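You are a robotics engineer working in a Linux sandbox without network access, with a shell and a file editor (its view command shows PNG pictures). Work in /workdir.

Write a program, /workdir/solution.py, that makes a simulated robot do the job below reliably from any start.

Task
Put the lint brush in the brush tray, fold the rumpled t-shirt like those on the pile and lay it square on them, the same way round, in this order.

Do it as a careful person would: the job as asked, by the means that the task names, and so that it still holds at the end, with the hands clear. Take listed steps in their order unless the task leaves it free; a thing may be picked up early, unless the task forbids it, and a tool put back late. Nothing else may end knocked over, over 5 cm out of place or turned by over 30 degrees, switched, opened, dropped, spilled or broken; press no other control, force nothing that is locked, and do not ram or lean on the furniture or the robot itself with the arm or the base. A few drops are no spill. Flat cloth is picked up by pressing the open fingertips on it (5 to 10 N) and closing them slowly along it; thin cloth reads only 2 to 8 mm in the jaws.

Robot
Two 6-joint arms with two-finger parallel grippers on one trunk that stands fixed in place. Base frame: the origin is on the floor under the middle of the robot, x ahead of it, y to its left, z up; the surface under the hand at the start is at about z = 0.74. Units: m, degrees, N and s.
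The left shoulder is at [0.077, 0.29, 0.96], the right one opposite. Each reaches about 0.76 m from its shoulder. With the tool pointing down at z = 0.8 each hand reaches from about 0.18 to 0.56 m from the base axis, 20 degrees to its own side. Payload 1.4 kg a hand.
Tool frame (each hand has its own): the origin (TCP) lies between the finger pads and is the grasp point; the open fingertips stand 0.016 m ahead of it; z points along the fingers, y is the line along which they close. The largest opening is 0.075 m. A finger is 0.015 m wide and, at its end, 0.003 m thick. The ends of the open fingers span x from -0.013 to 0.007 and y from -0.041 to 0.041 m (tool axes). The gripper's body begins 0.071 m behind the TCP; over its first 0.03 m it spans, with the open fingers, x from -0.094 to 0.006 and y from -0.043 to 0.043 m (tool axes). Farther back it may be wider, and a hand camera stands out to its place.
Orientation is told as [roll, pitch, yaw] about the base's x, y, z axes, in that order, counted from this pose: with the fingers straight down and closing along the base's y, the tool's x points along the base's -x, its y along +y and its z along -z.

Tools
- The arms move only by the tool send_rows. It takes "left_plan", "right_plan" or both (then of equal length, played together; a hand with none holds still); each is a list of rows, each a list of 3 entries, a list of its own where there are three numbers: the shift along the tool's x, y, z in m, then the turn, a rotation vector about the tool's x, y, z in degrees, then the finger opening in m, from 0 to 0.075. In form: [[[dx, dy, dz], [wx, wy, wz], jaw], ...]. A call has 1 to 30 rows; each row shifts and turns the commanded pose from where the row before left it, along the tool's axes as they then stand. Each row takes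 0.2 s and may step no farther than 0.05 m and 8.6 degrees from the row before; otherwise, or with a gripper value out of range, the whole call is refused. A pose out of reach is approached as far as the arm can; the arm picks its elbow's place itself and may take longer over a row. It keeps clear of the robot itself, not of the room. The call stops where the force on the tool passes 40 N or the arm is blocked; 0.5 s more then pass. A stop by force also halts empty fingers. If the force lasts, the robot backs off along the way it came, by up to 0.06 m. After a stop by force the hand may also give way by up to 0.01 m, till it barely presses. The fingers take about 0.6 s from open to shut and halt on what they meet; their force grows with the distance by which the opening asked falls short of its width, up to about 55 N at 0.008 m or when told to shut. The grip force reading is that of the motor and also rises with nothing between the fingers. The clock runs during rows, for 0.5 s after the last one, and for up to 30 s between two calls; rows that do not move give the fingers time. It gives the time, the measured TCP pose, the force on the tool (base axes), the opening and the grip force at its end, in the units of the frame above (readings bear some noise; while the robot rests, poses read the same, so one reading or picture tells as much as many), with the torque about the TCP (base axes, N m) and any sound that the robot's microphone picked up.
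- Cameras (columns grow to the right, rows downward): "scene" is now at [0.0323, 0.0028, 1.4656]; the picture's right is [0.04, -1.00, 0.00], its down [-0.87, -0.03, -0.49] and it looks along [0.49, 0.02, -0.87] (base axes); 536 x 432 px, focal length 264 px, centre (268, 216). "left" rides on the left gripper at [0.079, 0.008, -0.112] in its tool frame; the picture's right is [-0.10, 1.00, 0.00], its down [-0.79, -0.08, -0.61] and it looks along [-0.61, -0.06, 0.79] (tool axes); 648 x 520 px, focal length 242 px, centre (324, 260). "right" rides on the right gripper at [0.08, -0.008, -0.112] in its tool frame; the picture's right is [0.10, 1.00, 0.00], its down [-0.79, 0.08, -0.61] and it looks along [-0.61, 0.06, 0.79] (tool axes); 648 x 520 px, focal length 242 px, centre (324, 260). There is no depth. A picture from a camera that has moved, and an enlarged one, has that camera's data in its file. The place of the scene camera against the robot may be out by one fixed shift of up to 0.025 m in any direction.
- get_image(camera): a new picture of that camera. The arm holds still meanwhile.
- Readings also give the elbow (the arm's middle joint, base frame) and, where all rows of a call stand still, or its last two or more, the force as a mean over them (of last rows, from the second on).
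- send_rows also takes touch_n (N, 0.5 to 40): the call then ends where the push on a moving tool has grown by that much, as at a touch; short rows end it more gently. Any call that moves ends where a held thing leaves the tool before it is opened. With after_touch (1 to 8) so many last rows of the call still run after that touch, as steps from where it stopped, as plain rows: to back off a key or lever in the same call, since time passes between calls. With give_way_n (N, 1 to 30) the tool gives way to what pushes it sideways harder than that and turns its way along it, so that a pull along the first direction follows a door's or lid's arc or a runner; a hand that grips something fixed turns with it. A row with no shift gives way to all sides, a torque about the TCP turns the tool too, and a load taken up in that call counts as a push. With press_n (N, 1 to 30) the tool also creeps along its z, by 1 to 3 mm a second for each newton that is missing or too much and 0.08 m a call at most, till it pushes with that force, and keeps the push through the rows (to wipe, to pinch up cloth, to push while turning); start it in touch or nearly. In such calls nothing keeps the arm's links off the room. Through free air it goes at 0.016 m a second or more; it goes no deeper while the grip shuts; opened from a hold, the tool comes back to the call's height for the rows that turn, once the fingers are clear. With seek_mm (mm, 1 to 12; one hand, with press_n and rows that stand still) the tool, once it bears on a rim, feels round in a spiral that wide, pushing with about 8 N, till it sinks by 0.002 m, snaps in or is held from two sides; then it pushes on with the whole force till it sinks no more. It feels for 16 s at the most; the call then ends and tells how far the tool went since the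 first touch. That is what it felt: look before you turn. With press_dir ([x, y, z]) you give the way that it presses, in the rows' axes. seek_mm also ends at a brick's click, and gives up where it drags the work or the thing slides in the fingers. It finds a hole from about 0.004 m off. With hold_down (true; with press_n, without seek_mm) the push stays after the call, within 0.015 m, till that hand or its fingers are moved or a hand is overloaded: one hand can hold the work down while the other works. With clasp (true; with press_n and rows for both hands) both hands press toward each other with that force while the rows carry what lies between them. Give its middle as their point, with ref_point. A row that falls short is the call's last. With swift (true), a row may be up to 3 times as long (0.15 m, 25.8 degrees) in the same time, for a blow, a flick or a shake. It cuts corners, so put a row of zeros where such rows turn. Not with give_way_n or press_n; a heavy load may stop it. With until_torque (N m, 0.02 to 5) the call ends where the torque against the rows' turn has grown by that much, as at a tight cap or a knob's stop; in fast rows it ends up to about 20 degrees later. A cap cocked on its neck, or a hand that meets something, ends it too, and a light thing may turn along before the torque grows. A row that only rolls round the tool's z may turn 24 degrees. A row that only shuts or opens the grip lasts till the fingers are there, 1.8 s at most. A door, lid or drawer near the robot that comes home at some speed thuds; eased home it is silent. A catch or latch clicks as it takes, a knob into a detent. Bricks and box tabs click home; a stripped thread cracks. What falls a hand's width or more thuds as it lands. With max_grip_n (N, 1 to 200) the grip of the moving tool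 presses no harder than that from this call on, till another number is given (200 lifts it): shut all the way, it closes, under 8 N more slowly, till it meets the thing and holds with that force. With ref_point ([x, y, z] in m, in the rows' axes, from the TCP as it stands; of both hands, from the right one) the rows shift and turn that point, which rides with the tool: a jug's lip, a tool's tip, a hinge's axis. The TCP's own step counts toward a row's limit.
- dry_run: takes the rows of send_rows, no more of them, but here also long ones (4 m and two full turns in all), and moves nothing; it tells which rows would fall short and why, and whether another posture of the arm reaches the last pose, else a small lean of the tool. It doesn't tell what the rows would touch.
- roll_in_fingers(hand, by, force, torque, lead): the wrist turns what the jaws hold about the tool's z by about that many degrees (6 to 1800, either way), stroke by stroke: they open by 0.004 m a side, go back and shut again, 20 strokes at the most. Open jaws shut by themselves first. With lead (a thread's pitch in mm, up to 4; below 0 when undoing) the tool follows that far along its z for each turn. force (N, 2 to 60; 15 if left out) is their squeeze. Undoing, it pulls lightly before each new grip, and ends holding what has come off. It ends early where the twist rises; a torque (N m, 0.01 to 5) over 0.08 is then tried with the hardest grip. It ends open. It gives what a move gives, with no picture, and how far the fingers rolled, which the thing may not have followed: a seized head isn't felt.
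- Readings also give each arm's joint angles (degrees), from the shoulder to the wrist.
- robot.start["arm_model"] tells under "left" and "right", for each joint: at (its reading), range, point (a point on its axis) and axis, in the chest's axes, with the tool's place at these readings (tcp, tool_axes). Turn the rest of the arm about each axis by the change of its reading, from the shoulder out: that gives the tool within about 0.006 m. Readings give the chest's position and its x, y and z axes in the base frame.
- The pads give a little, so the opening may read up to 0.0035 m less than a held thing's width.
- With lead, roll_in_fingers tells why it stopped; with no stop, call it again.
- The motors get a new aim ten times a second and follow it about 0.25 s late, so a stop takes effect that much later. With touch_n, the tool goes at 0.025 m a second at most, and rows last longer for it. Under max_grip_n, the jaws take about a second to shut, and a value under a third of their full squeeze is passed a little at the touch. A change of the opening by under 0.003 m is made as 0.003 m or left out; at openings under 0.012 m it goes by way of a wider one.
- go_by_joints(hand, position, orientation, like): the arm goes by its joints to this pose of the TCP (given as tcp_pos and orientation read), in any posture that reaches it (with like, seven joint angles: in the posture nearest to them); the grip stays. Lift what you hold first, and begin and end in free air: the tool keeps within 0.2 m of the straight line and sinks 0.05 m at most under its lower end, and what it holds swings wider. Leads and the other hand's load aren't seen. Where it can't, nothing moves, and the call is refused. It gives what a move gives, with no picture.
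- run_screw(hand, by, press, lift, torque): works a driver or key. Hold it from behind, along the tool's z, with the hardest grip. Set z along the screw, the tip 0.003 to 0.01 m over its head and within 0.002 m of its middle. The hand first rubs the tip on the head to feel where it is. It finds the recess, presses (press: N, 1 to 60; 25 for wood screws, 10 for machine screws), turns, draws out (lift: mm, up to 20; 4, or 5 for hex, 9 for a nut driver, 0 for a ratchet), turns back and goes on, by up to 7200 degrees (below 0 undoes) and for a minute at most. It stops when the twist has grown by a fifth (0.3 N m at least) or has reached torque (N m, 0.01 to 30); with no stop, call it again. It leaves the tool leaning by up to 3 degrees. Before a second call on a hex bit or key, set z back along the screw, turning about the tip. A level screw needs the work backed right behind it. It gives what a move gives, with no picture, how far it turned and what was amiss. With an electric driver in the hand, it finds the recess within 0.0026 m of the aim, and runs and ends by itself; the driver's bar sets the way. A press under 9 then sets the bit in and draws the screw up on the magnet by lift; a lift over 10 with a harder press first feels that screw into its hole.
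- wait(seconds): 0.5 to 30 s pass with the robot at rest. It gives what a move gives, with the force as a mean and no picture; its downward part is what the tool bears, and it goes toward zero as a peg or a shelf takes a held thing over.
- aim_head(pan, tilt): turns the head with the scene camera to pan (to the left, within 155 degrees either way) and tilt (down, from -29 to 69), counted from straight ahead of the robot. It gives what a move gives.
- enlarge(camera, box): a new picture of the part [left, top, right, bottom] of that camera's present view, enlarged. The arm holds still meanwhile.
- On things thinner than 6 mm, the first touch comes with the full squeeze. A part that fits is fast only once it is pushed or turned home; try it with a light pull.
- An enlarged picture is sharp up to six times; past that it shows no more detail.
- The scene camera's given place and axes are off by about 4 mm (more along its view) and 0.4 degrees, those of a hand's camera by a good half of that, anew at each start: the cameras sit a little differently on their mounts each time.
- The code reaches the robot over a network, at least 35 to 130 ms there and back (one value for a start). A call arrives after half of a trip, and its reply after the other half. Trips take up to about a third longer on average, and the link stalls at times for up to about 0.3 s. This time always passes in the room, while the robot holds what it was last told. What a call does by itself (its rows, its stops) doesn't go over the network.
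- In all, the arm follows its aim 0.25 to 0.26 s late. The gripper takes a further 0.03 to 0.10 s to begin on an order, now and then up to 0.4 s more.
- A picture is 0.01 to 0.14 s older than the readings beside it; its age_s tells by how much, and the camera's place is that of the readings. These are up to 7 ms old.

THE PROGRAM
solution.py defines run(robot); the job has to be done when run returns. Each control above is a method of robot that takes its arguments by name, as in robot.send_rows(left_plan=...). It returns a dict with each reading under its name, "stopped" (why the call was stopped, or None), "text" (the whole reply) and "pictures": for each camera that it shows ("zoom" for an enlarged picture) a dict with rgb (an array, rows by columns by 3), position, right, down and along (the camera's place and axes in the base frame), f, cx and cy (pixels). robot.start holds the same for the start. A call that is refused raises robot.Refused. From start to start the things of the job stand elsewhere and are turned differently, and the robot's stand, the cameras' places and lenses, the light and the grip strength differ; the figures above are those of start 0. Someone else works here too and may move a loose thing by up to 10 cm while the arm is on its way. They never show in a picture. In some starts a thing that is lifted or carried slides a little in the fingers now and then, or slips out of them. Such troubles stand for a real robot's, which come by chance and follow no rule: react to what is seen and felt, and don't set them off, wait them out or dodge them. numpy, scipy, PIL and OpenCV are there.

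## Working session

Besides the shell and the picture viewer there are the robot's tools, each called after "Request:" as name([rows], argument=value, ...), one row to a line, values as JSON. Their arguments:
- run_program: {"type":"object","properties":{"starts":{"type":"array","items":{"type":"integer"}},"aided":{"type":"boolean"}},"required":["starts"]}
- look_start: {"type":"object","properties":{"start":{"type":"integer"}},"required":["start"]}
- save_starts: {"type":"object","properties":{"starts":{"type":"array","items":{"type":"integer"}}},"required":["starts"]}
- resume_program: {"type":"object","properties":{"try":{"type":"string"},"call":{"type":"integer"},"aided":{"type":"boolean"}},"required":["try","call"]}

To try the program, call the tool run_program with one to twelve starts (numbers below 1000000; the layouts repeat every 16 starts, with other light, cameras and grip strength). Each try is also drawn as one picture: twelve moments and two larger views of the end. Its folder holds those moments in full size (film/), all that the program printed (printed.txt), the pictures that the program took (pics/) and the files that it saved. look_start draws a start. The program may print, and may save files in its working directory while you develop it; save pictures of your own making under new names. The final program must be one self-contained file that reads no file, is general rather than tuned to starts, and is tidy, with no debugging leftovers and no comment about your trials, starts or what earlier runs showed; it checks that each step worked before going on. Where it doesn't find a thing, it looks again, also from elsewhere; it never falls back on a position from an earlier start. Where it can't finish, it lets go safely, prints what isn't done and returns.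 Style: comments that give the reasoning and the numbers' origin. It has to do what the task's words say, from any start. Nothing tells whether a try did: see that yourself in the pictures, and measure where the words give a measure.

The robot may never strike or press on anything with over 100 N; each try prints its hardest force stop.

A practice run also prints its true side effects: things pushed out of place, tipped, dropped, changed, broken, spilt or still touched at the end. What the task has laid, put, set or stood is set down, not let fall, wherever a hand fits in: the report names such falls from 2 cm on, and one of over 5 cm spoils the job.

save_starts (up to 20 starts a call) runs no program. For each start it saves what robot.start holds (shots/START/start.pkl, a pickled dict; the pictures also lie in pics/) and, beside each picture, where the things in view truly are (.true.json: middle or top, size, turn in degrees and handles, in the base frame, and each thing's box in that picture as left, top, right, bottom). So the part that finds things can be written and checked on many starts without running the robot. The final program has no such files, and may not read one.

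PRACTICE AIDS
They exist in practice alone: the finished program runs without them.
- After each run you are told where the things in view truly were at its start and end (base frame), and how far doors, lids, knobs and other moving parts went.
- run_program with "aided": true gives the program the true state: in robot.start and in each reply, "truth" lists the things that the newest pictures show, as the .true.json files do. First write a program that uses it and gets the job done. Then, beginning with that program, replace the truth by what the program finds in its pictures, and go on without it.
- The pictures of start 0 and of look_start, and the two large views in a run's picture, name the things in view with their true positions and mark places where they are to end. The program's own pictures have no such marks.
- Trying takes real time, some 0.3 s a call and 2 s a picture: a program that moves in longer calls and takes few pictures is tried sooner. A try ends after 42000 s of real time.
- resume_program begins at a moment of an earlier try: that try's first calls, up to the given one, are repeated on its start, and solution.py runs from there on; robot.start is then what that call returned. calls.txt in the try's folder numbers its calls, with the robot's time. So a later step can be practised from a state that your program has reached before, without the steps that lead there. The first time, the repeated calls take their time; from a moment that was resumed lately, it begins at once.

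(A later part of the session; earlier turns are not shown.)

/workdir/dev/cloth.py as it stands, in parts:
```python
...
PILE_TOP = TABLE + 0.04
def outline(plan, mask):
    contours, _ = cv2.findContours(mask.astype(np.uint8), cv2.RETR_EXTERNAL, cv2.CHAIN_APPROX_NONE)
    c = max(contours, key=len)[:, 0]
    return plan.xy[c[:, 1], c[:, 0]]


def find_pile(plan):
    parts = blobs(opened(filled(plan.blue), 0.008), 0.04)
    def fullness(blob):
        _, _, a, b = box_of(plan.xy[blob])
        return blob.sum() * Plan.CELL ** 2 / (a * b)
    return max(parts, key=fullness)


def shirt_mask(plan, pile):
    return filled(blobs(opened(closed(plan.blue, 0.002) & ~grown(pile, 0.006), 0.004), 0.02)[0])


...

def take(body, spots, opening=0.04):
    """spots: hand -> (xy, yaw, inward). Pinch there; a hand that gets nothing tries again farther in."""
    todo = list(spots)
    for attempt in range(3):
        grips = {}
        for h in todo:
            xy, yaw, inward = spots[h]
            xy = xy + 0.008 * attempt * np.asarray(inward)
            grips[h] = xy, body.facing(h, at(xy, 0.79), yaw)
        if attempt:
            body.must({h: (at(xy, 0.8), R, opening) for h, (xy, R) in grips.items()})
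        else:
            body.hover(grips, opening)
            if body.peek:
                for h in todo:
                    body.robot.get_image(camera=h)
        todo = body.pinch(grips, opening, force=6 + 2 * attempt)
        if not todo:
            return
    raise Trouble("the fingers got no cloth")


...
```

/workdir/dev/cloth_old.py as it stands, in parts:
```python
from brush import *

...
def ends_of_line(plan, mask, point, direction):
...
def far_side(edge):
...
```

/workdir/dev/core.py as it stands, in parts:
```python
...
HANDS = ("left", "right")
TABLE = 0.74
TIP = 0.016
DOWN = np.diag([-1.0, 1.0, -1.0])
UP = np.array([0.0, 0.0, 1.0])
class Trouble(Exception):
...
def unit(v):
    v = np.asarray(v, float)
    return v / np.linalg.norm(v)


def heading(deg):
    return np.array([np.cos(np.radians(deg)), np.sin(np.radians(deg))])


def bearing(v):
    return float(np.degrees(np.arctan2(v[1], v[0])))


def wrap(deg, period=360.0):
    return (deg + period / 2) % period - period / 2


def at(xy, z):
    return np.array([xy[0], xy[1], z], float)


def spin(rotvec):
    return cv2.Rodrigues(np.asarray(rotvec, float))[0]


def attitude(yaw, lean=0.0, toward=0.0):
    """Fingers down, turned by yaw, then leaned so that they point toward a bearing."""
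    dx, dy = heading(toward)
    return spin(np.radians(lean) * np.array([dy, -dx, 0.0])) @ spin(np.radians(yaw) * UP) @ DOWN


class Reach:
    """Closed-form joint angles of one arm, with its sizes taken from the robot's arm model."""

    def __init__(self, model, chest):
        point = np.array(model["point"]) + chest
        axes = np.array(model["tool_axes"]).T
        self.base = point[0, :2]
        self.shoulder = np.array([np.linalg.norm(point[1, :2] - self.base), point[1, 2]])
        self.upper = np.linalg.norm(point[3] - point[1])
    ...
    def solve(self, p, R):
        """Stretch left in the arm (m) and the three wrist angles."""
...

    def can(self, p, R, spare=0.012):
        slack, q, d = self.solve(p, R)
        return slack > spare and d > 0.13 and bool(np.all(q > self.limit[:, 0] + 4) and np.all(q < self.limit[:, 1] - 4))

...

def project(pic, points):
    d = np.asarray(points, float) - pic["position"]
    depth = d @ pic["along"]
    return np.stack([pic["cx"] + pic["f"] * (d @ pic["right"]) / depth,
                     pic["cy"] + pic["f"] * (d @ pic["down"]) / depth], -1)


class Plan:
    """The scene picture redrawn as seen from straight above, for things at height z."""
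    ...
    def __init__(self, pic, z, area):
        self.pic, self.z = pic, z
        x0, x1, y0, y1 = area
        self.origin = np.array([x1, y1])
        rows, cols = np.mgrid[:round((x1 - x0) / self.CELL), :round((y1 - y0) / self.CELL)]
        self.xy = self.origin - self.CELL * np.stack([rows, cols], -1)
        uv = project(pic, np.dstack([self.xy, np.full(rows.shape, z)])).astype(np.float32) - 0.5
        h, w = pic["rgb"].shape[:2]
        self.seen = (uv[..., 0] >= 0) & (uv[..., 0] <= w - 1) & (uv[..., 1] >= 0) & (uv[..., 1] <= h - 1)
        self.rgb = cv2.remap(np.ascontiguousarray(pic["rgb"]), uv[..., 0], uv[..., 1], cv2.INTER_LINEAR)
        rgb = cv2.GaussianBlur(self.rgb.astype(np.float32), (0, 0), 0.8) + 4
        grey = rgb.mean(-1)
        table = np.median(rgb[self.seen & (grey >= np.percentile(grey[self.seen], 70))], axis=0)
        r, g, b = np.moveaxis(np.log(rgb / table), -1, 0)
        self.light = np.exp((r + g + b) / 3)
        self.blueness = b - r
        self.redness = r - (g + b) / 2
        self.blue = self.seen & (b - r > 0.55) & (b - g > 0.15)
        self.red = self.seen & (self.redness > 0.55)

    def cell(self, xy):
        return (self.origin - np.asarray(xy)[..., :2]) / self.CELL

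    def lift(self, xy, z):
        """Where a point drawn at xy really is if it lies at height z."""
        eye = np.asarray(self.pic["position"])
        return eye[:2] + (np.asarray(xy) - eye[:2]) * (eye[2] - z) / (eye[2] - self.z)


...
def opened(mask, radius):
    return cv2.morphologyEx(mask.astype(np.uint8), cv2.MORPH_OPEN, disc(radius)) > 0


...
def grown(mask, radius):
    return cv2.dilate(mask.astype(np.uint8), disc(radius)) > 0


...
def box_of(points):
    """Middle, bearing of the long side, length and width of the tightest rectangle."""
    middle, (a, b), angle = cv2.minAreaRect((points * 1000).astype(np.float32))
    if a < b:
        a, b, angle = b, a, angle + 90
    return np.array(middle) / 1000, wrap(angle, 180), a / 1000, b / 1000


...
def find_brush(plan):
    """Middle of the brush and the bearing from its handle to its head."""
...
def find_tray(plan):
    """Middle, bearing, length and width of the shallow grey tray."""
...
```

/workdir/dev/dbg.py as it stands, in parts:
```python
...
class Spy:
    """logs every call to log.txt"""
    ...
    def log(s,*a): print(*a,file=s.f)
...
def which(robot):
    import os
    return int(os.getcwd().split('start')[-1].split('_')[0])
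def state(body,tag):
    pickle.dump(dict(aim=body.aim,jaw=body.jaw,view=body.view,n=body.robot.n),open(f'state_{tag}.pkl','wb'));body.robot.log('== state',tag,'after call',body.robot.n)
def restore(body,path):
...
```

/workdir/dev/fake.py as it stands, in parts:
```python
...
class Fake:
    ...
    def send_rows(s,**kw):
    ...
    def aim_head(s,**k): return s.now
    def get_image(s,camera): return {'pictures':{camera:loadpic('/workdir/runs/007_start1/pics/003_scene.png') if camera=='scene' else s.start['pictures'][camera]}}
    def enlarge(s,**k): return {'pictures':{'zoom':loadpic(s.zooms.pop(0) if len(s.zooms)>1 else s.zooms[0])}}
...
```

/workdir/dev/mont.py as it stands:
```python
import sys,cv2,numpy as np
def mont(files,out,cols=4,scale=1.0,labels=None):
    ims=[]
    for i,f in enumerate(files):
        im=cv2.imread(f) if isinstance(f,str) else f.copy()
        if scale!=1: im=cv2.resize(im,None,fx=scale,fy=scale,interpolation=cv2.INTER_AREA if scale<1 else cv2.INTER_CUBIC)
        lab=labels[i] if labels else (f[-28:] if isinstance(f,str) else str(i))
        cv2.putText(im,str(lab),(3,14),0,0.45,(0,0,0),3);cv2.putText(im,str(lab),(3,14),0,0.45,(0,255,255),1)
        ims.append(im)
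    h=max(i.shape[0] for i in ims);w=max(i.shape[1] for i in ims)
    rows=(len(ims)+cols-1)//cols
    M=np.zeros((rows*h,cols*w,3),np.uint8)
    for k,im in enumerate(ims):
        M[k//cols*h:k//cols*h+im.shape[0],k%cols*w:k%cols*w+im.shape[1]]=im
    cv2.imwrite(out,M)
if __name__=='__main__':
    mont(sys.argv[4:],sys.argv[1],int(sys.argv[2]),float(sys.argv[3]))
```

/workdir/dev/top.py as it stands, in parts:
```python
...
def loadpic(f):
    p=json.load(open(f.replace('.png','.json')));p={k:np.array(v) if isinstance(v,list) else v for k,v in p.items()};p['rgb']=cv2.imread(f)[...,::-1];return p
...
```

```bash
cd /workdir; mkdir -p dev/old; cp dev/motion.py dev/cloth.py dev/brush.py dev/core.py dev/old/; mv dev/cloth_old.py dev/old/
python3 - <<'EOF'
import re
s=open('dev/core.py').read()
a=s.index('    def can(self');b=s.index('def project(')
s=s[:a]+'''    def slack(self, tip, R):
        """Stretch left in the arm with the fingertips at this pose; below zero it is out of reach."""
        slack, q, d = self.solve(tip - TIP * R[:, 2], R)
        inside = d > 0.13 and np.all(q > self.limit[:, 0] + 4) and np.all(q < self.limit[:, 1] - 4)
        return slack if inside else -1.0

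    def toward(self, p):
        return bearing(p[:2] - self.base)

    def leaned(self, tip, R, lean):
        return tilt(lean, self.toward(tip)) @ R

    def lean(self, tip, R):
        """Least outward lean that reaches the pose with stretch to spare, else the best one."""
        spare = np.clip(0.012 + 0.3 * (tip[2] - 0.82), 0.012, 0.045)
        best = -1.0, 0
        for lean in range(0, 121, 3):
            slack = self.slack(tip, self.leaned(tip, R, lean))
            if slack >= spare:
                return lean
            if slack > best[0] + 0.001:
                best = slack, lean
        return best[1]


'''+s[b:]
a=s.index('def attitude(');b=s.index('class Reach')
s=s[:a]+'''def tilt(lean, toward):
    """The turn that swings downward fingers by so many degrees toward a bearing."""
    dx, dy = heading(toward)
    return spin(np.radians(lean) * np.array([dy, -dx, 0.0]))


def attitude(yaw, lean=0.0, toward=0.0):
    """Fingers down, turned by yaw, then leaned so that they point toward a bearing."""
    return tilt(lean, toward) @ spin(np.radians(yaw) * UP) @ DOWN


'''+s[b:]
open('dev/core.py','w').write(s)
EOF
cat > dev/motion.py <<'EOF'
from core import *

OPEN = 0.075
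WORK = (0.18, 0.94, -0.66, 0.49)


class Body:
    """The robot, moved by fingertip poses in the base frame."""

    def __init__(self, robot):
        self.robot = robot
        self.now = robot.start
        self.reach = {h: Reach(robot.start["arm_model"][h], robot.start["chest position"]) for h in HANDS}
        self.aim = {h: self.pose(h) for h in HANDS}
        self.jaw = {h: min(OPEN, self.width(h)) for h in HANDS}
        self.offset = {h: np.zeros(2) for h in HANDS}

    def pose(self, hand):
        R = Rotation.from_euler("xyz", self.now[hand + "_orientation"], degrees=True).as_matrix() @ DOWN
        return np.array(self.now[hand + "_tcp_pos"]) + TIP * R[:, 2], R

    def width(self, hand):
        return self.now[hand + "_width"]

    def play(self, tracks, **options):
        count = len(next(iter(tracks.values())))
        for first in range(0, count, 30):
            plans = {}
            for hand, track in tracks.items():
                p, R = self.aim[hand]
                rows = []
                for p2, R2, jaw in track[first:first + 30]:
                    shift = R.T @ (p2 - p - TIP * (R2[:, 2] - R[:, 2]))
                    turn = Rotation.from_matrix(R.T @ R2).as_rotvec(degrees=True)
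                    rows.append([shift.tolist(), turn.tolist(), float(np.clip(jaw, 0, OPEN))])
                    p, R = p2, R2
                plans[hand + "_plan"] = rows
            self.now = self.robot.send_rows(**plans, **options)
            short = any("out of reach" in key for key in self.now)
            for hand, track in tracks.items():
                p, R, self.jaw[hand] = track[first:first + 30][-1]
                self.aim[hand] = self.pose(hand) if self.now["stopped"] or short else (p, R)
            if self.now["stopped"] or short:
                return False
        return True

    def tracks(self, ways, step):
        """Rows through each hand's waypoints (position, attitude, jaw; None keeps the value)."""
        last = {h: (*self.aim[h], self.jaw[h]) for h in ways}
        tracks = {h: [] for h in ways}
        for k in range(len(next(iter(ways.values())))):
            goal = {h: [old if new is None else new for new, old in zip(ways[h][k], last[h])] for h in ways}
            spins = {h: Rotation.from_matrix(last[h][1].T @ goal[h][1]).as_rotvec() for h in ways}
            size = step[k] if isinstance(step, list) else step
            n = max(max(np.linalg.norm(goal[h][0] - last[h][0]) / size, np.degrees(np.linalg.norm(spins[h])) / 8.4) for h in ways)
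            n = max(1, int(np.ceil(n - 1e-6)))
            for h in ways:
                p, R, jaw = last[h]
                tracks[h] += [(p + (goal[h][0] - p) * s, R @ spin(spins[h] * s), jaw + (goal[h][2] - jaw) * s)
                              for s in np.arange(1, n + 1) / n]
                last[h] = tracks[h][-1]
        return tracks

    def go(self, ways, step=0.045, rest=0, **options):
        """Move through waypoints, leaning the fingers outward wherever the reach asks for it."""
        tracks = self.tracks({h: way if isinstance(way, list) else [way] for h, way in ways.items()}, step)
        for h, track in tracks.items():
            reach = self.reach[h]
            leans = np.array([reach.lean(p, R) for p, R, _ in track])
            rows = np.arange(len(track))
            leans = (leans - 5 * np.abs(rows[:, None] - rows)).max(1)
            tracks[h] = [(p, reach.leaned(p, R, lean), jaw) for (p, R, jaw), lean in zip(track, leans)]
        return self.play({h: track + track[-1:] * rest for h, track in self.tracks(tracks, 0.047).items()}, **options)

    def must(self, ways, **how):
        if not self.go(ways, **how):
            raise Trouble(self.now["stopped"] or "a pose was out of reach")

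    def settle(self, goals, within=0.003, tries=3):
        """The soft joints stop short of the aim; shift the aim by what is missing."""
        for _ in range(tries):
            miss = {h: goal - self.pose(h)[0] for h, goal in goals.items()}
            miss = {h: m for h, m in miss.items() if np.abs(m).max() >= within}
            if not miss or not self.play({h: [(self.aim[h][0] + np.clip(0.8 * m, -0.015, 0.015), self.aim[h][1], self.jaw[h])] for h, m in miss.items()}):
                break

    def jaws(self, hands, openings, **options):
        return self.play({h: [(*self.aim[h], jaw) for jaw in openings] for h in hands}, **options)

    def park(self, hands=HANDS):
        homes = {"left": (np.array([0.2, 0.33, 1.005]), attitude(0, 15), OPEN),
                 "right": (np.array([0.18, -0.48, 0.985]), attitude(-50, 10, -50), OPEN)}
        self.go({h: [(homes[h][0] + [0.1, 0, -0.02], *homes[h][1:]), homes[h]] for h in hands})

    def face_table(self):
        self.now = self.robot.aim_head(pan=-3, tilt=57)
        self.view = self.robot.get_image(camera="scene")["pictures"]["scene"]

    def look(self, area=WORK):
        """Plan of the table from an enlarged scene picture that just covers it."""
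        corners = [(x, y, TABLE) for x in area[:2] for y in area[2:]]
        uv = project(self.view, corners)
        h, w = self.view["rgb"].shape[:2]
        box = np.r_[np.clip(uv.min(0) - 4, 0, [w, h]), np.clip(uv.max(0) + 4, 0, [w, h])]
        pic = self.robot.enlarge(camera="scene", box=[int(v) for v in box])["pictures"]["zoom"]
        return Plan(dict(pic, position=pic["position"] + np.array([0.004, 0.001, -0.013])), TABLE + 0.005, area)

    def glance(self, hand, xy, z=TABLE + 0.005, size=0.12):
        pic = self.robot.get_image(camera=hand)["pictures"][hand]
        return Plan(pic, z, (xy[0] - size, xy[0] + size, xy[1] - size, xy[1] + size))

    def hover(self, grips, z=TABLE + 0.045):
        """Bring the hands over their spots, well clear of the platform that the arms stand on."""
        ways = {}
        for h, (xy, R, opening) in grips.items():
            p = self.aim[h][0]
            ways[h] = [(np.array([max(p[0], 0.3), p[1], p[2]]), None, opening),
                       (np.array([max(xy[0] - 0.02, 0.27), xy[1], z + 0.08]), R, None), (at(xy, z), R, None)]
        self.must(ways)

    def pinch(self, spots, surface=TABLE, force=6):
        """Press the hovering, open fingertips on the cloth and close them. Returns the hands that got nothing."""
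        above = {}
        for h, xy in spots.items():
            R = self.aim[h][1]
            above[h] = at(xy - 0.025 * R[:2, 2], surface + 0.022 + abs(R[2, 1]) * self.jaw[h] / 2)
        self.play(self.tracks({h: [(above[h] + self.aim[h][0] - self.pose(h)[0], None, None)] for h in spots}, 0.03))
        self.settle(above, tries=2)
        self.play(self.tracks({h: [(self.aim[h][0] - 0.024 * UP, None, None)] for h in spots}, 0.013))
        down = unit(sum(-self.aim[h][1][2] for h in spots))
        shut = [0, 0, 0, 0, 0.3, 0.55, 0.8, 1, 1, 1]
        self.play({h: [(self.aim[h][0] - 0.0002 * (i + 1) * UP, self.aim[h][1], 0 if s == 1 else self.jaw[h] + s / 0.8 * (0.014 - self.jaw[h]))
                       for i, s in enumerate(shut)] for h in spots}, press_n=force, press_dir=down.tolist(), max_grip_n=35)
        self.play(self.tracks({h: [(self.aim[h][0] + 0.07 * UP, None, 0)] for h in spots}, 0.035))
        for h in spots:
            p, R = self.aim[h]
            crept = R @ down
            self.aim[h] = p + crept * (self.pose(h)[0][2] + 0.003 - p[2]) / crept[2], R
        return [h for h in spots if self.width(h) < 0.001]

    def release(self, hands=HANDS, opening=0.025):
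        ways = {}
        for h in hands:
            p, R = self.aim[h]
            away = unit(UP - R[:, 2])
            ways[h] = [(p + d * away, R, opening) for d in (0.0005, 0.001, 0.04, 0.09)]
        self.go(ways, step=[0.02, 0.02, 0.02, 0.045])
EOF
cat > dev/brush.py <<'EOF'
from motion import *

GRIP_BACK = 0.034


def grip_brush(body, hand, middle, yaw):
    tip = at(middle - GRIP_BACK * heading(yaw), TABLE + 0.003)
    R = attitude(yaw)
    R = body.reach[hand].leaned(tip, R, body.reach[hand].lean(tip + 0.04 * UP, R))
    tip = tip + 0.5 * 0.05 * abs(R[2, 1]) * UP
    body.go({hand: [(tip + 0.15 * UP, R, 0.06), (tip + 0.04 * UP, R, 0.06), (tip, R, 0.06)]}, step=[0.045, 0.04, 0.015])
    body.settle({hand: tip})
    body.jaws([hand], [0, 0], max_grip_n=30)
    return tip, R


def stow_brush(body):
    plan = body.look()
    middle, yaw = find_brush(plan)
    tray = find_tray(plan)
    spot, R = grip_brush(body, "left", middle, yaw)
    relay, relay_yaw = np.array([0.305, 0.215]), -5.0
    goal = at(relay - GRIP_BACK * heading(relay_yaw), spot[2])
    R2 = spin(np.radians(relay_yaw - yaw) * UP) @ R
    body.go({"left": [(spot + 0.04 * UP, R, None), (goal + 0.04 * UP, R2, None), (goal, R2, None)]}, step=[0.02, 0.04, 0.012])
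    body.jaws(["left"], [0.06])
    body.go({"left": [(goal + 0.1 * UP, R2, None), (np.array([0.3, 0.35, 1.025]), attitude(0, 20), OPEN)]})
    middle, yaw = find_brush(body.look())
    body.go({"right": (np.array([0.3, -0.1, 0.935]), attitude(20), None)})
    spot, R = grip_brush(body, "right", middle, yaw)
    centre, tray_yaw, _, _ = tray
    best = None
    for head in (tray_yaw, tray_yaw + 180, tray_yaw - 8, tray_yaw + 172):
        goal = at(centre - GRIP_BACK * heading(head) - [0.014, 0], TABLE + 0.03)
        out = head + 90 if heading(head + 90) @ (centre - body.reach["right"].base) > 0 else head - 90
        out += 0.5 * wrap(body.reach["right"].toward(centre) - out)
        for lean in range(0, 56, 2):
            R2 = attitude(head, lean, out)
            if body.reach["right"].slack(goal + TIP * R2[:, 2] + 0.04 * UP, R2) > 0.013:
                if best is None or lean < best[0]:
                    best = lean, goal + TIP * R2[:, 2], R2, head
                break
    lean, goal, R2, head = best
    body.go({"right": [(spot + 0.1 * UP, R, None), (np.array([0.45, -0.1, 0.885]), attitude(wrap(head) / 2, 15, 20), None),
                       (goal + [-0.05, 0, 0.09], R2, None), (goal + 0.04 * UP, R2, None)]}, step=[0.025, 0.045, 0.045, 0.03])
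    body.go({"right": (goal - 0.005 * UP, R2, None)}, step=0.01)
    body.jaws(["right"], [0.045], max_grip_n=200)
    body.go({"right": [(goal - 0.05 * R2[:, 2] + 0.02 * UP, R2, None), (goal - 0.12 * R2[:, 2] + 0.05 * UP, R2, None)]}, step=[0.02, 0.045])
    body.park()
EOF
python3 - <<'EOF'
s=open('/workdir/dev/old/cloth.py').read()
head=s[:s.index('def take(')]
open('/workdir/dev/shape.py','w').write(head+'''
def sight(plan, near, pile, guess):
    """The shift that carries the scene camera's plan onto a hand camera's plan of the same cloth."""
    rgb = cv2.GaussianBlur(near.rgb.astype(np.float32), (0, 0), 0.8) + 4
    colour, grey = np.log(rgb[..., 2] / rgb[..., 0]), rgb.mean(-1)
    cloth = colour > np.mean(np.percentile(colour[near.seen], [4, 96]))
    finger = ~cloth & (grey < 0.42 * np.percentile(grey[near.seen & ~cloth], 90))
    middle = near.xy.mean((0, 1))
    weight = np.exp(-0.5 * np.sum((near.xy - middle) ** 2, -1) / 0.06 ** 2) * ~grown(opened(finger, 0.002) | ~near.seen, 0.004)
    for z in (TABLE, PILE_TOP):
        weight *= ~pile.covers(near.lift(near.xy, z) - guess, 0.012)
    n = 20
    row, col = np.round(plan.cell(near.origin - guess)).astype(int)
    pad = 200
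    known = np.pad(plan.blue, pad)[pad + row - n:pad + row + cloth.shape[0] + n, pad + col - n:pad + col + cloth.shape[1] + n]
    wrong = cv2.matchTemplate(known.astype(np.float32), (weight * (1 - 2 * cloth)).astype(np.float32), cv2.TM_CCORR) + np.sum(weight * cloth)
    shifts = near.origin - plan.origin + Plan.CELL * (np.moveaxis(np.mgrid[-n:n + 1, -n:n + 1], 0, -1) + [row, col])
    cost = wrong * Plan.CELL ** 2 + 0.4 * np.sum((shifts - guess) ** 2, -1)
    best = np.unravel_index(np.argmin(cost), cost.shape)
    return shifts[best], wrong[best] / weight.sum()


class Pile:
    def __init__(self, plan):
        self.mask = find_pile(plan)
        self.edge = plan.lift(outline(plan, self.mask), PILE_TOP - 0.008)
        self.middle, self.yaw, self.length, self.width = box_of(self.edge)

    def covers(self, xy, margin=0.0):
        rel = xy - self.middle
        return (np.abs(rel @ heading(self.yaw)) < self.length / 2 + margin) & (np.abs(rel @ heading(self.yaw + 90)) < self.width / 2 + margin)
''')
EOF
cat > /tmp/reg.py <<'EOF'
import sys,glob,time
sys.path.insert(0,'/workdir/dev')
from top import *
from mont import mont
from shape import *
def sp(f):
    p=loadpic(f);p['position']=p['position']+[.004,.001,-.013];return Plan(p,.745,WORK)
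ims=[];lab=[]
jobs=[(sorted(glob.glob(f'runs/015_start{s}/pics/*_left.png'))[1],sorted(glob.glob(f'runs/015_start{s}/pics/*_zoom.png'))[0]) for s in (6,22,38,54,70,86)]
for s in (0,1,2):
    jobs+=[(f,sorted(glob.glob(f'runs/010_start{s}/pics/*_zoom.png'))[4]) for f in sorted(glob.glob(f'runs/010_start{s}/pics/05?_[lr]*.png'))]
for f,z in jobs:
    plan=sp(z);pile=Pile(plan);p=loadpic(f);xy=(p['position']+.145*p['along'])[:2]
    near=Plan(p,.745,(xy[0]-.12,xy[0]+.12,xy[1]-.12,xy[1]+.12))
    t=time.time();sh,bad=sight(plan,near,pile,np.zeros(2));t=time.time()-t
    im=cv2.resize(near.rgb[...,::-1],None,fx=2,fy=2)
    for q in near.cell(outline(plan,shirt_mask(plan,pile.mask))+sh): cv2.circle(im,(int(q[1]*2),int(q[0]*2)),0,(0,0,255))
    ims.append(im);lab.append(f'{f[9:16]} {np.round(sh*1000)} {bad:.3f}')
print(t,pile.middle,pile.yaw,pile.length,pile.width)
mont(ims,'view/a.png',4,1,lab)
EOF
python3 /tmp/reg.py
```

```text
0.0034635066986083984 [ 0.35931146 -0.40318936] 0.465807169675827 0.34577719116210937 0.2773038330078125
```

View /workdir/view/a.png

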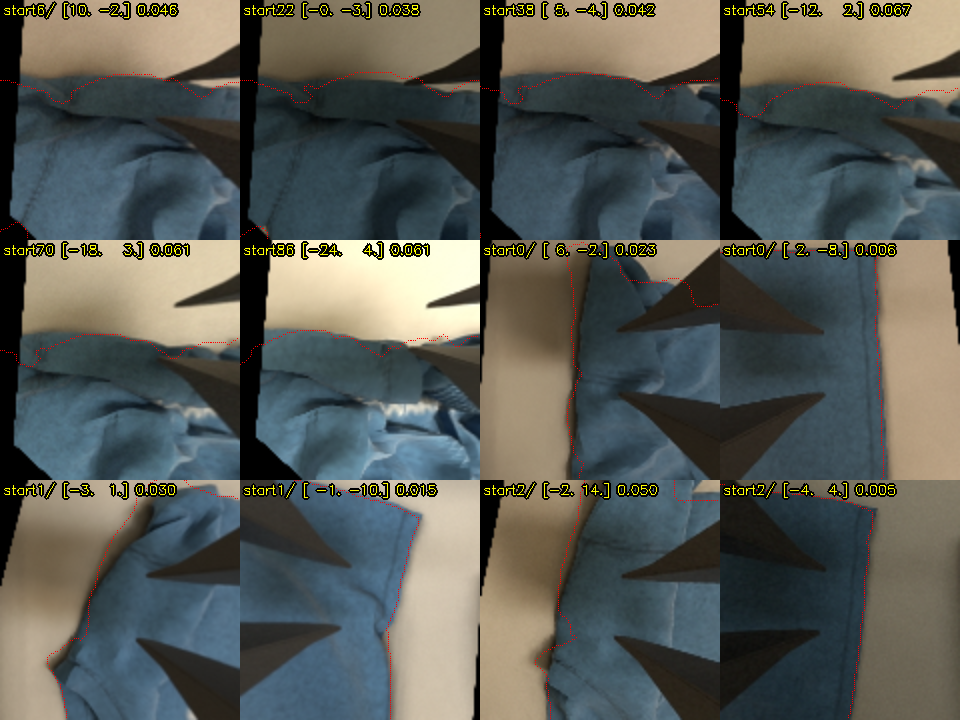

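```bash
cd /workdir; cat > /tmp/col.py <<'EOF'
import sys,glob,time
sys.path.insert(0,'/workdir/dev')
from top import *
from mont import mont
from shape import *
ims=[]
for z in [sorted(glob.glob(f'runs/015_start{s}/pics/*_zoom.png'))[0] for s in (6,22,86)]+[sorted(glob.glob(f'runs/010_start{s}/pics/*_zoom.png'))[4] for s in (0,2,4)]:
    p=loadpic(z);p['position']=p['position']+[.004,.001,-.013];plan=Plan(p,.745,WORK)
    c=plan.blueness
    im=np.zeros(c.shape+(3,),np.uint8)
    for t,col in [(-9,(0,0,0)),(.1,(70,70,70)),(.2,(255,0,0)),(.3,(0,200,0)),(.4,(0,255,255)),(.5,(0,128,255)),(.6,(0,0,255)),(.75,(255,255,255))]: im[c>t]=col
    ims.append(im)
mont(ims,'view/a.png',2,1,['']*9)
EOF
python3 /tmp/col.py
```

```text
(no output)
```

View /workdir/view/a.png

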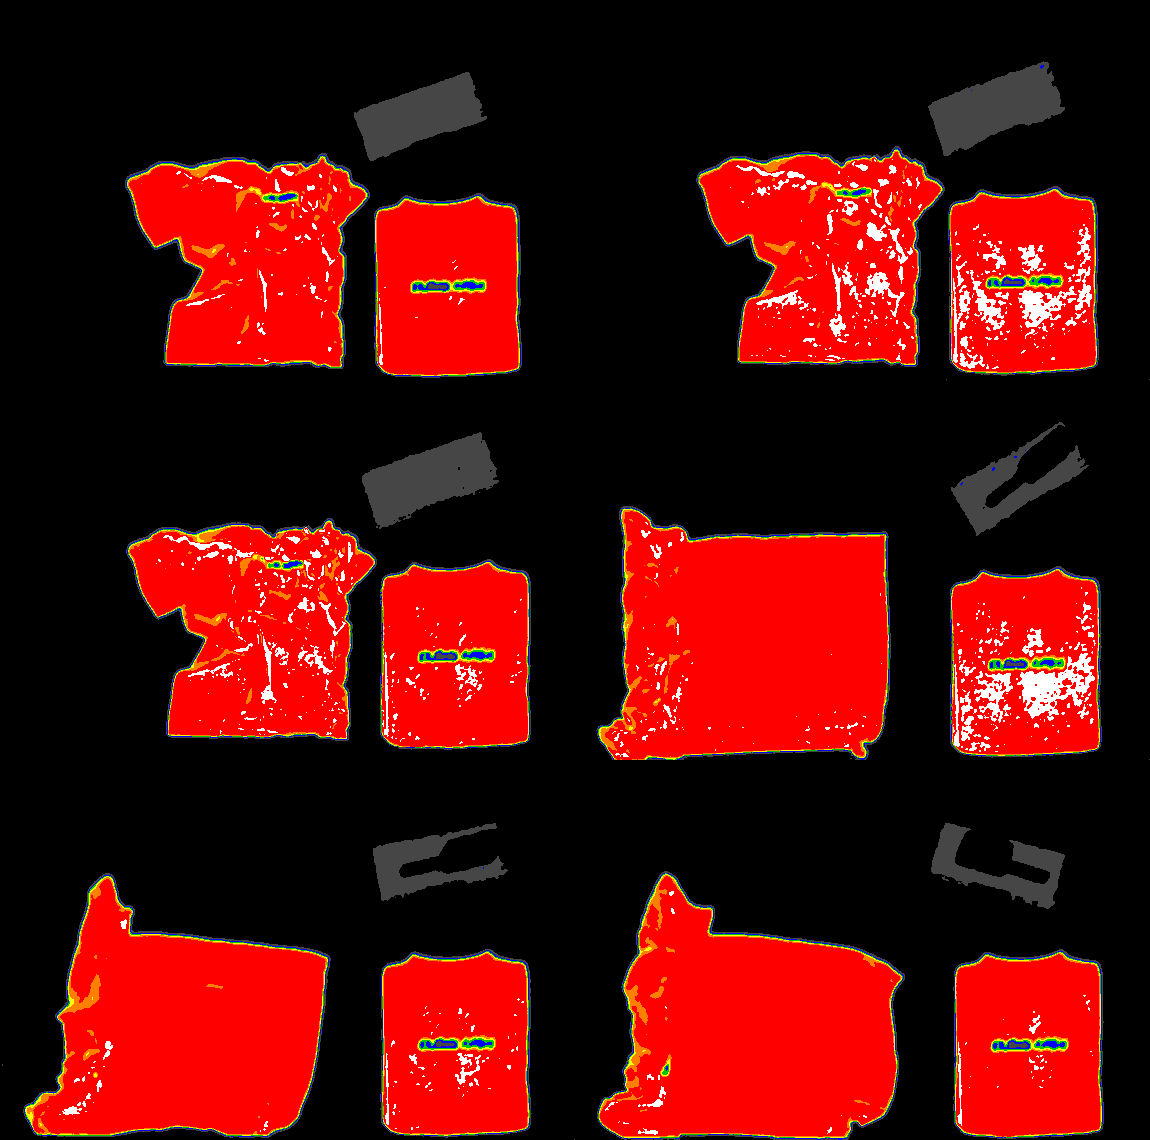

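```bash
cd /workdir; sed -i 's/(b - r > 0.55) & (b - g > 0.15)/(b - r > 0.28) \& (b - g > 0.03)/' dev/core.py
cat > dev/cloth.py <<'EOF'
from shape import *

LENGTH, BODY, HALF = 0.68, 0.5, 0.143


def take(body, plan, pile, grips, surface=TABLE, force=6):
    """grips: hand -> (xy, attitude, opening). Each hand checks its spot with its own camera, then pinches."""
    todo = list(grips)
    for attempt in range(3):
        over = {h: (grips[h][0] + body.offset[h], *grips[h][1:]) for h in todo}
        if attempt:
            body.must({h: (at(xy, surface + 0.045), R, opening) for h, (xy, R, opening) in over.items()})
        else:
            body.hover(over, surface + 0.045)
        spots = {}
        for h in todo:
            shift, wrong = sight(plan, body.glance(h, over[h][0]), pile, body.offset[h])
            body.robot.log('sight', h, grips[h][0].round(3), shift.round(3), round(wrong, 3))
            if not attempt and wrong < 0.08:
                body.offset[h] = shift
            spots[h] = grips[h][0] + shift
        todo = body.pinch(spots, surface, force + 2 * attempt)
        if not todo:
            return
    raise Trouble("the fingers got no cloth")


class Line:
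    """The shirt held along y between both hands, as on a clothes line."""
    R = {"left": attitude(-90, 20, 90), "right": attitude(90)}

    def __init__(self, body, span, left=0.41):
        self.body, self.span, self.left = body, span, left

    def move(self, path, step=0.04, rest=0, **how):
        ways = {h: [] for h in HANDS}
        for x, z, *skew in path:
            for h, y, dx in (("left", self.left, 0), ("right", self.left - self.span, sum(skew))):
                ways[h].append((np.array([x - dx, y, z]), tilt(np.clip(220 * (z - 0.95), 0, 75), 0) @ self.R[h], None))
        self.last = path[-1]
        self.body.must(ways, step=step, rest=rest, **how)

    def measured(self):
        return self.body.pose("left")[0][1] - self.body.pose("right")[0][1]

    def tighten(self, lag):
        """Draw the hands apart till the cloth holds them back by this much."""
        for _ in range(5):
            behind = self.span - self.measured()
            self.body.robot.log('span', round(self.span, 3), round(behind, 3))
            if behind > 0.03:
                break
            self.span += max(0.02, 0.035 - behind)
            self.move([self.last], step=0.02, rest=1)
        self.span += lag - (self.span - self.measured())


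def lay(body, line, lag=0.03, near=0.22, out=0.7, mid=0.62, top=1.32):
    line.move([(0.52, top)], rest=1)
    line.tighten(lag)
    body.robot.get_image(camera="scene")
    line.move([(0.5, top + 0.01), (out, top - 0.02, 0.03), (mid, 1.13), (near + 0.09, 0.85), (near, 0.785), (near, 0.752)], step=[0.02, 0.047, 0.047, 0.04, 0.03, 0.02])
    line.span = line.measured() + 0.01
    line.move([line.last])
    body.release()
    body.park()


def spread(body, pile, from_tip=0.2, inset=0.022, hem_in=0.105, **how):
    plan = body.look()
    mask = shirt_mask(plan, pile.mask)
    edge = outline(plan, mask)
    corner = edge[np.argmax(edge @ [-1, 1])]
    tip = edge[np.argmax(edge @ [0.6, 1])]
    hem = ends_of_line(plan, mask, corner - [0, hem_in], np.array([1.0, 0]))[0] + [0.016, 0]
    shoulder = ends_of_line(plan, mask, tip - [0, from_tip], np.array([1.0, 0]))[1] - [inset, 0]
    take(body, plan, pile, {"left": (shoulder, attitude(-15), 0.035)}, force=5)
    body.must({"left": [(at(shoulder + [0.03, 0.02], 0.83), None, None), (np.array([0.58, 0.3, 0.87]), attitude(-70), None)]})
    take(body, plan, pile, {"right": (hem, attitude(90), 0.04)})
    line = Line(body, 0.52)
    line.move([(0.52, 0.98, 0.13)])
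    line.span = 0.58
    lay(body, line, **how)


def turn_over(body, pile, inward=0.018, **how):
    plan = body.look()
    mask = shirt_mask(plan, pile.mask)
    edge = outline(plan, mask)
    f = far_side(edge)
    axis, across = f["axis"], f["across"]
    hem, _ = ends_of_line(plan, mask, f["point"] - across * (BODY / 2 - HALF), axis)
    shoulder = f["top"][np.argmax((f["top"] - f["collar"]) @ across > 0.063)]
    pts = {"left": shoulder - inward * axis, "right": hem + inward * axis}
    body.robot.log('turn', f["collar"], *np.round([f["sharp"], f["inward"], f["up"], f["bent"], bearing(axis)], 3), hem, shoulder)
    take(body, plan, pile, {h: (pts[h], Line.R[h], 0.035) for h in HANDS})
    line = Line(body, np.linalg.norm(pts["left"] - pts["right"]) + 0.01)
    line.move([(0.5, 0.93)])
    lay(body, line, **how)
EOF
cat > solution.py <<'EOF'
import sys;sys.path.insert(0,'/workdir/dev')
from cloth import *
import dbg
def run(robot):
    n=dbg.which(robot)%6;robot=dbg.Spy(robot);b=Body(robot);b.face_table();b.park()
    stow_brush(b);dbg.state(b,'brush')
    pile=Pile(b.look());b.pile=pile
    spread(b,pile,from_tip=[.2,.2,.2,.215,.215,.18][n],hem_in=[.105,.105,.06,.105,.06,.105][n]);dbg.state(b,'flat')
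    turn_over(b,pile,out=[.7,.72,.66][n%3],mid=[.62,.58][n//3]);dbg.state(b,'down')
    b.look()
EOF
sed -i 's/view=body.view,n=body.robot.n/view=body.view,offset=body.offset,pile=getattr(body,"pile",None),n=body.robot.n/; s/body.view=d\[.view.\]/body.view=d["view"];body.offset=d["offset"];body.pile=d["pile"]/' dev/dbg.py
sed -i 's/^from brush import \*/from brush import */' dev/shape.py
python3 dev/fake.py runs/010_start2/pics/{004,005,005,014,030,030,053}_zoom.png 2>&1 | head -20; tail -3 /tmp/f_start0/log.txt
```

```text
UNREACH call 43 right 7 [0.498 0.27  1.157] -0.019 [-15.  50. -62.] 0.54
UNREACH call 43 right 8 [0.499 0.271 1.196] -0.046 [-16.  45. -67.] 0.56
UNREACH call 43 right 9 [0.501 0.273 1.234] -0.075 [-19.  39. -72.] 0.59
UNREACH call 43 right 10 [0.503 0.274 1.274] -0.108 [-17.  34. -77.] 0.62
UNREACH call 43 right 11 [0.504 0.275 1.293] -0.125 [-17.  31. -80.] 0.64
UNREACH call 43 right 12 [0.504 0.276 1.313] -0.143 [-18.  28. -83.] 0.66
UNREACH call 43 right 13 [0.504 0.276 1.313] -0.143 [-18.  28. -83.] 0.66
UNREACH call 44 right 0 [0.505 0.273 1.312] -0.14 [-29.  29. -86.] 0.66
UNREACH call 44 right 1 [0.505 0.271 1.311] -0.142 [-40.  31. -88.] 0.66
UNREACH call 44 right 2 [0.505 0.265 1.311] -0.135 [-36.  31. -88.] 0.65
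UNREACH call 44 right 3 [0.505 0.259 1.311] -0.129 [-32.  30. -87.] 0.65
UNREACH call 44 right 4 [0.505 0.253 1.312] -0.123 [-28.  30. -86.] 0.64
UNREACH call 44 right 5 [0.505 0.247 1.312] -0.118 [-25.  30. -86.] 0.63
UNREACH call 44 right 6 [0.505 0.241 1.313] -0.114 [-18.  29. -84.] 0.63
UNREACH call 44 right 7 [0.505 0.241 1.313] -0.114 [-18.  29. -84.] 0.63
UNREACH call 45 right 0 [0.505 0.238 1.312] -0.112 [-29.  31. -87.] 0.63
UNREACH call 45 right 1 [0.505 0.236 1.31 ] -0.114 [-40.  32. -89.] 0.63
UNREACH call 45 right 2 [0.505 0.23  1.311] -0.107 [-36.  32. -89.] 0.62
UNREACH call 45 right 3 [0.505 0.224 1.311] -0.101 [-32.  32. -88.] 0.62
UNREACH call 45 right 4 [0.505 0.218 1.312] -0.095 [-28.  32. -87.] 0.61
      r [np.float64(0.17824), np.float64(-0.47788), np.float64(0.99776)] [np.float64(-1.3676385130293123e-13), np.float64(-10.000000000000014), np.float64(-49.999999999999794)] F [-0.4, 0.5, -0.6] w 0.075 g 0.1
== state down after call 67
#68 enlarge {'camera': 'scene', 'box': [58, 116, 525, 343]} t=None real=1
```

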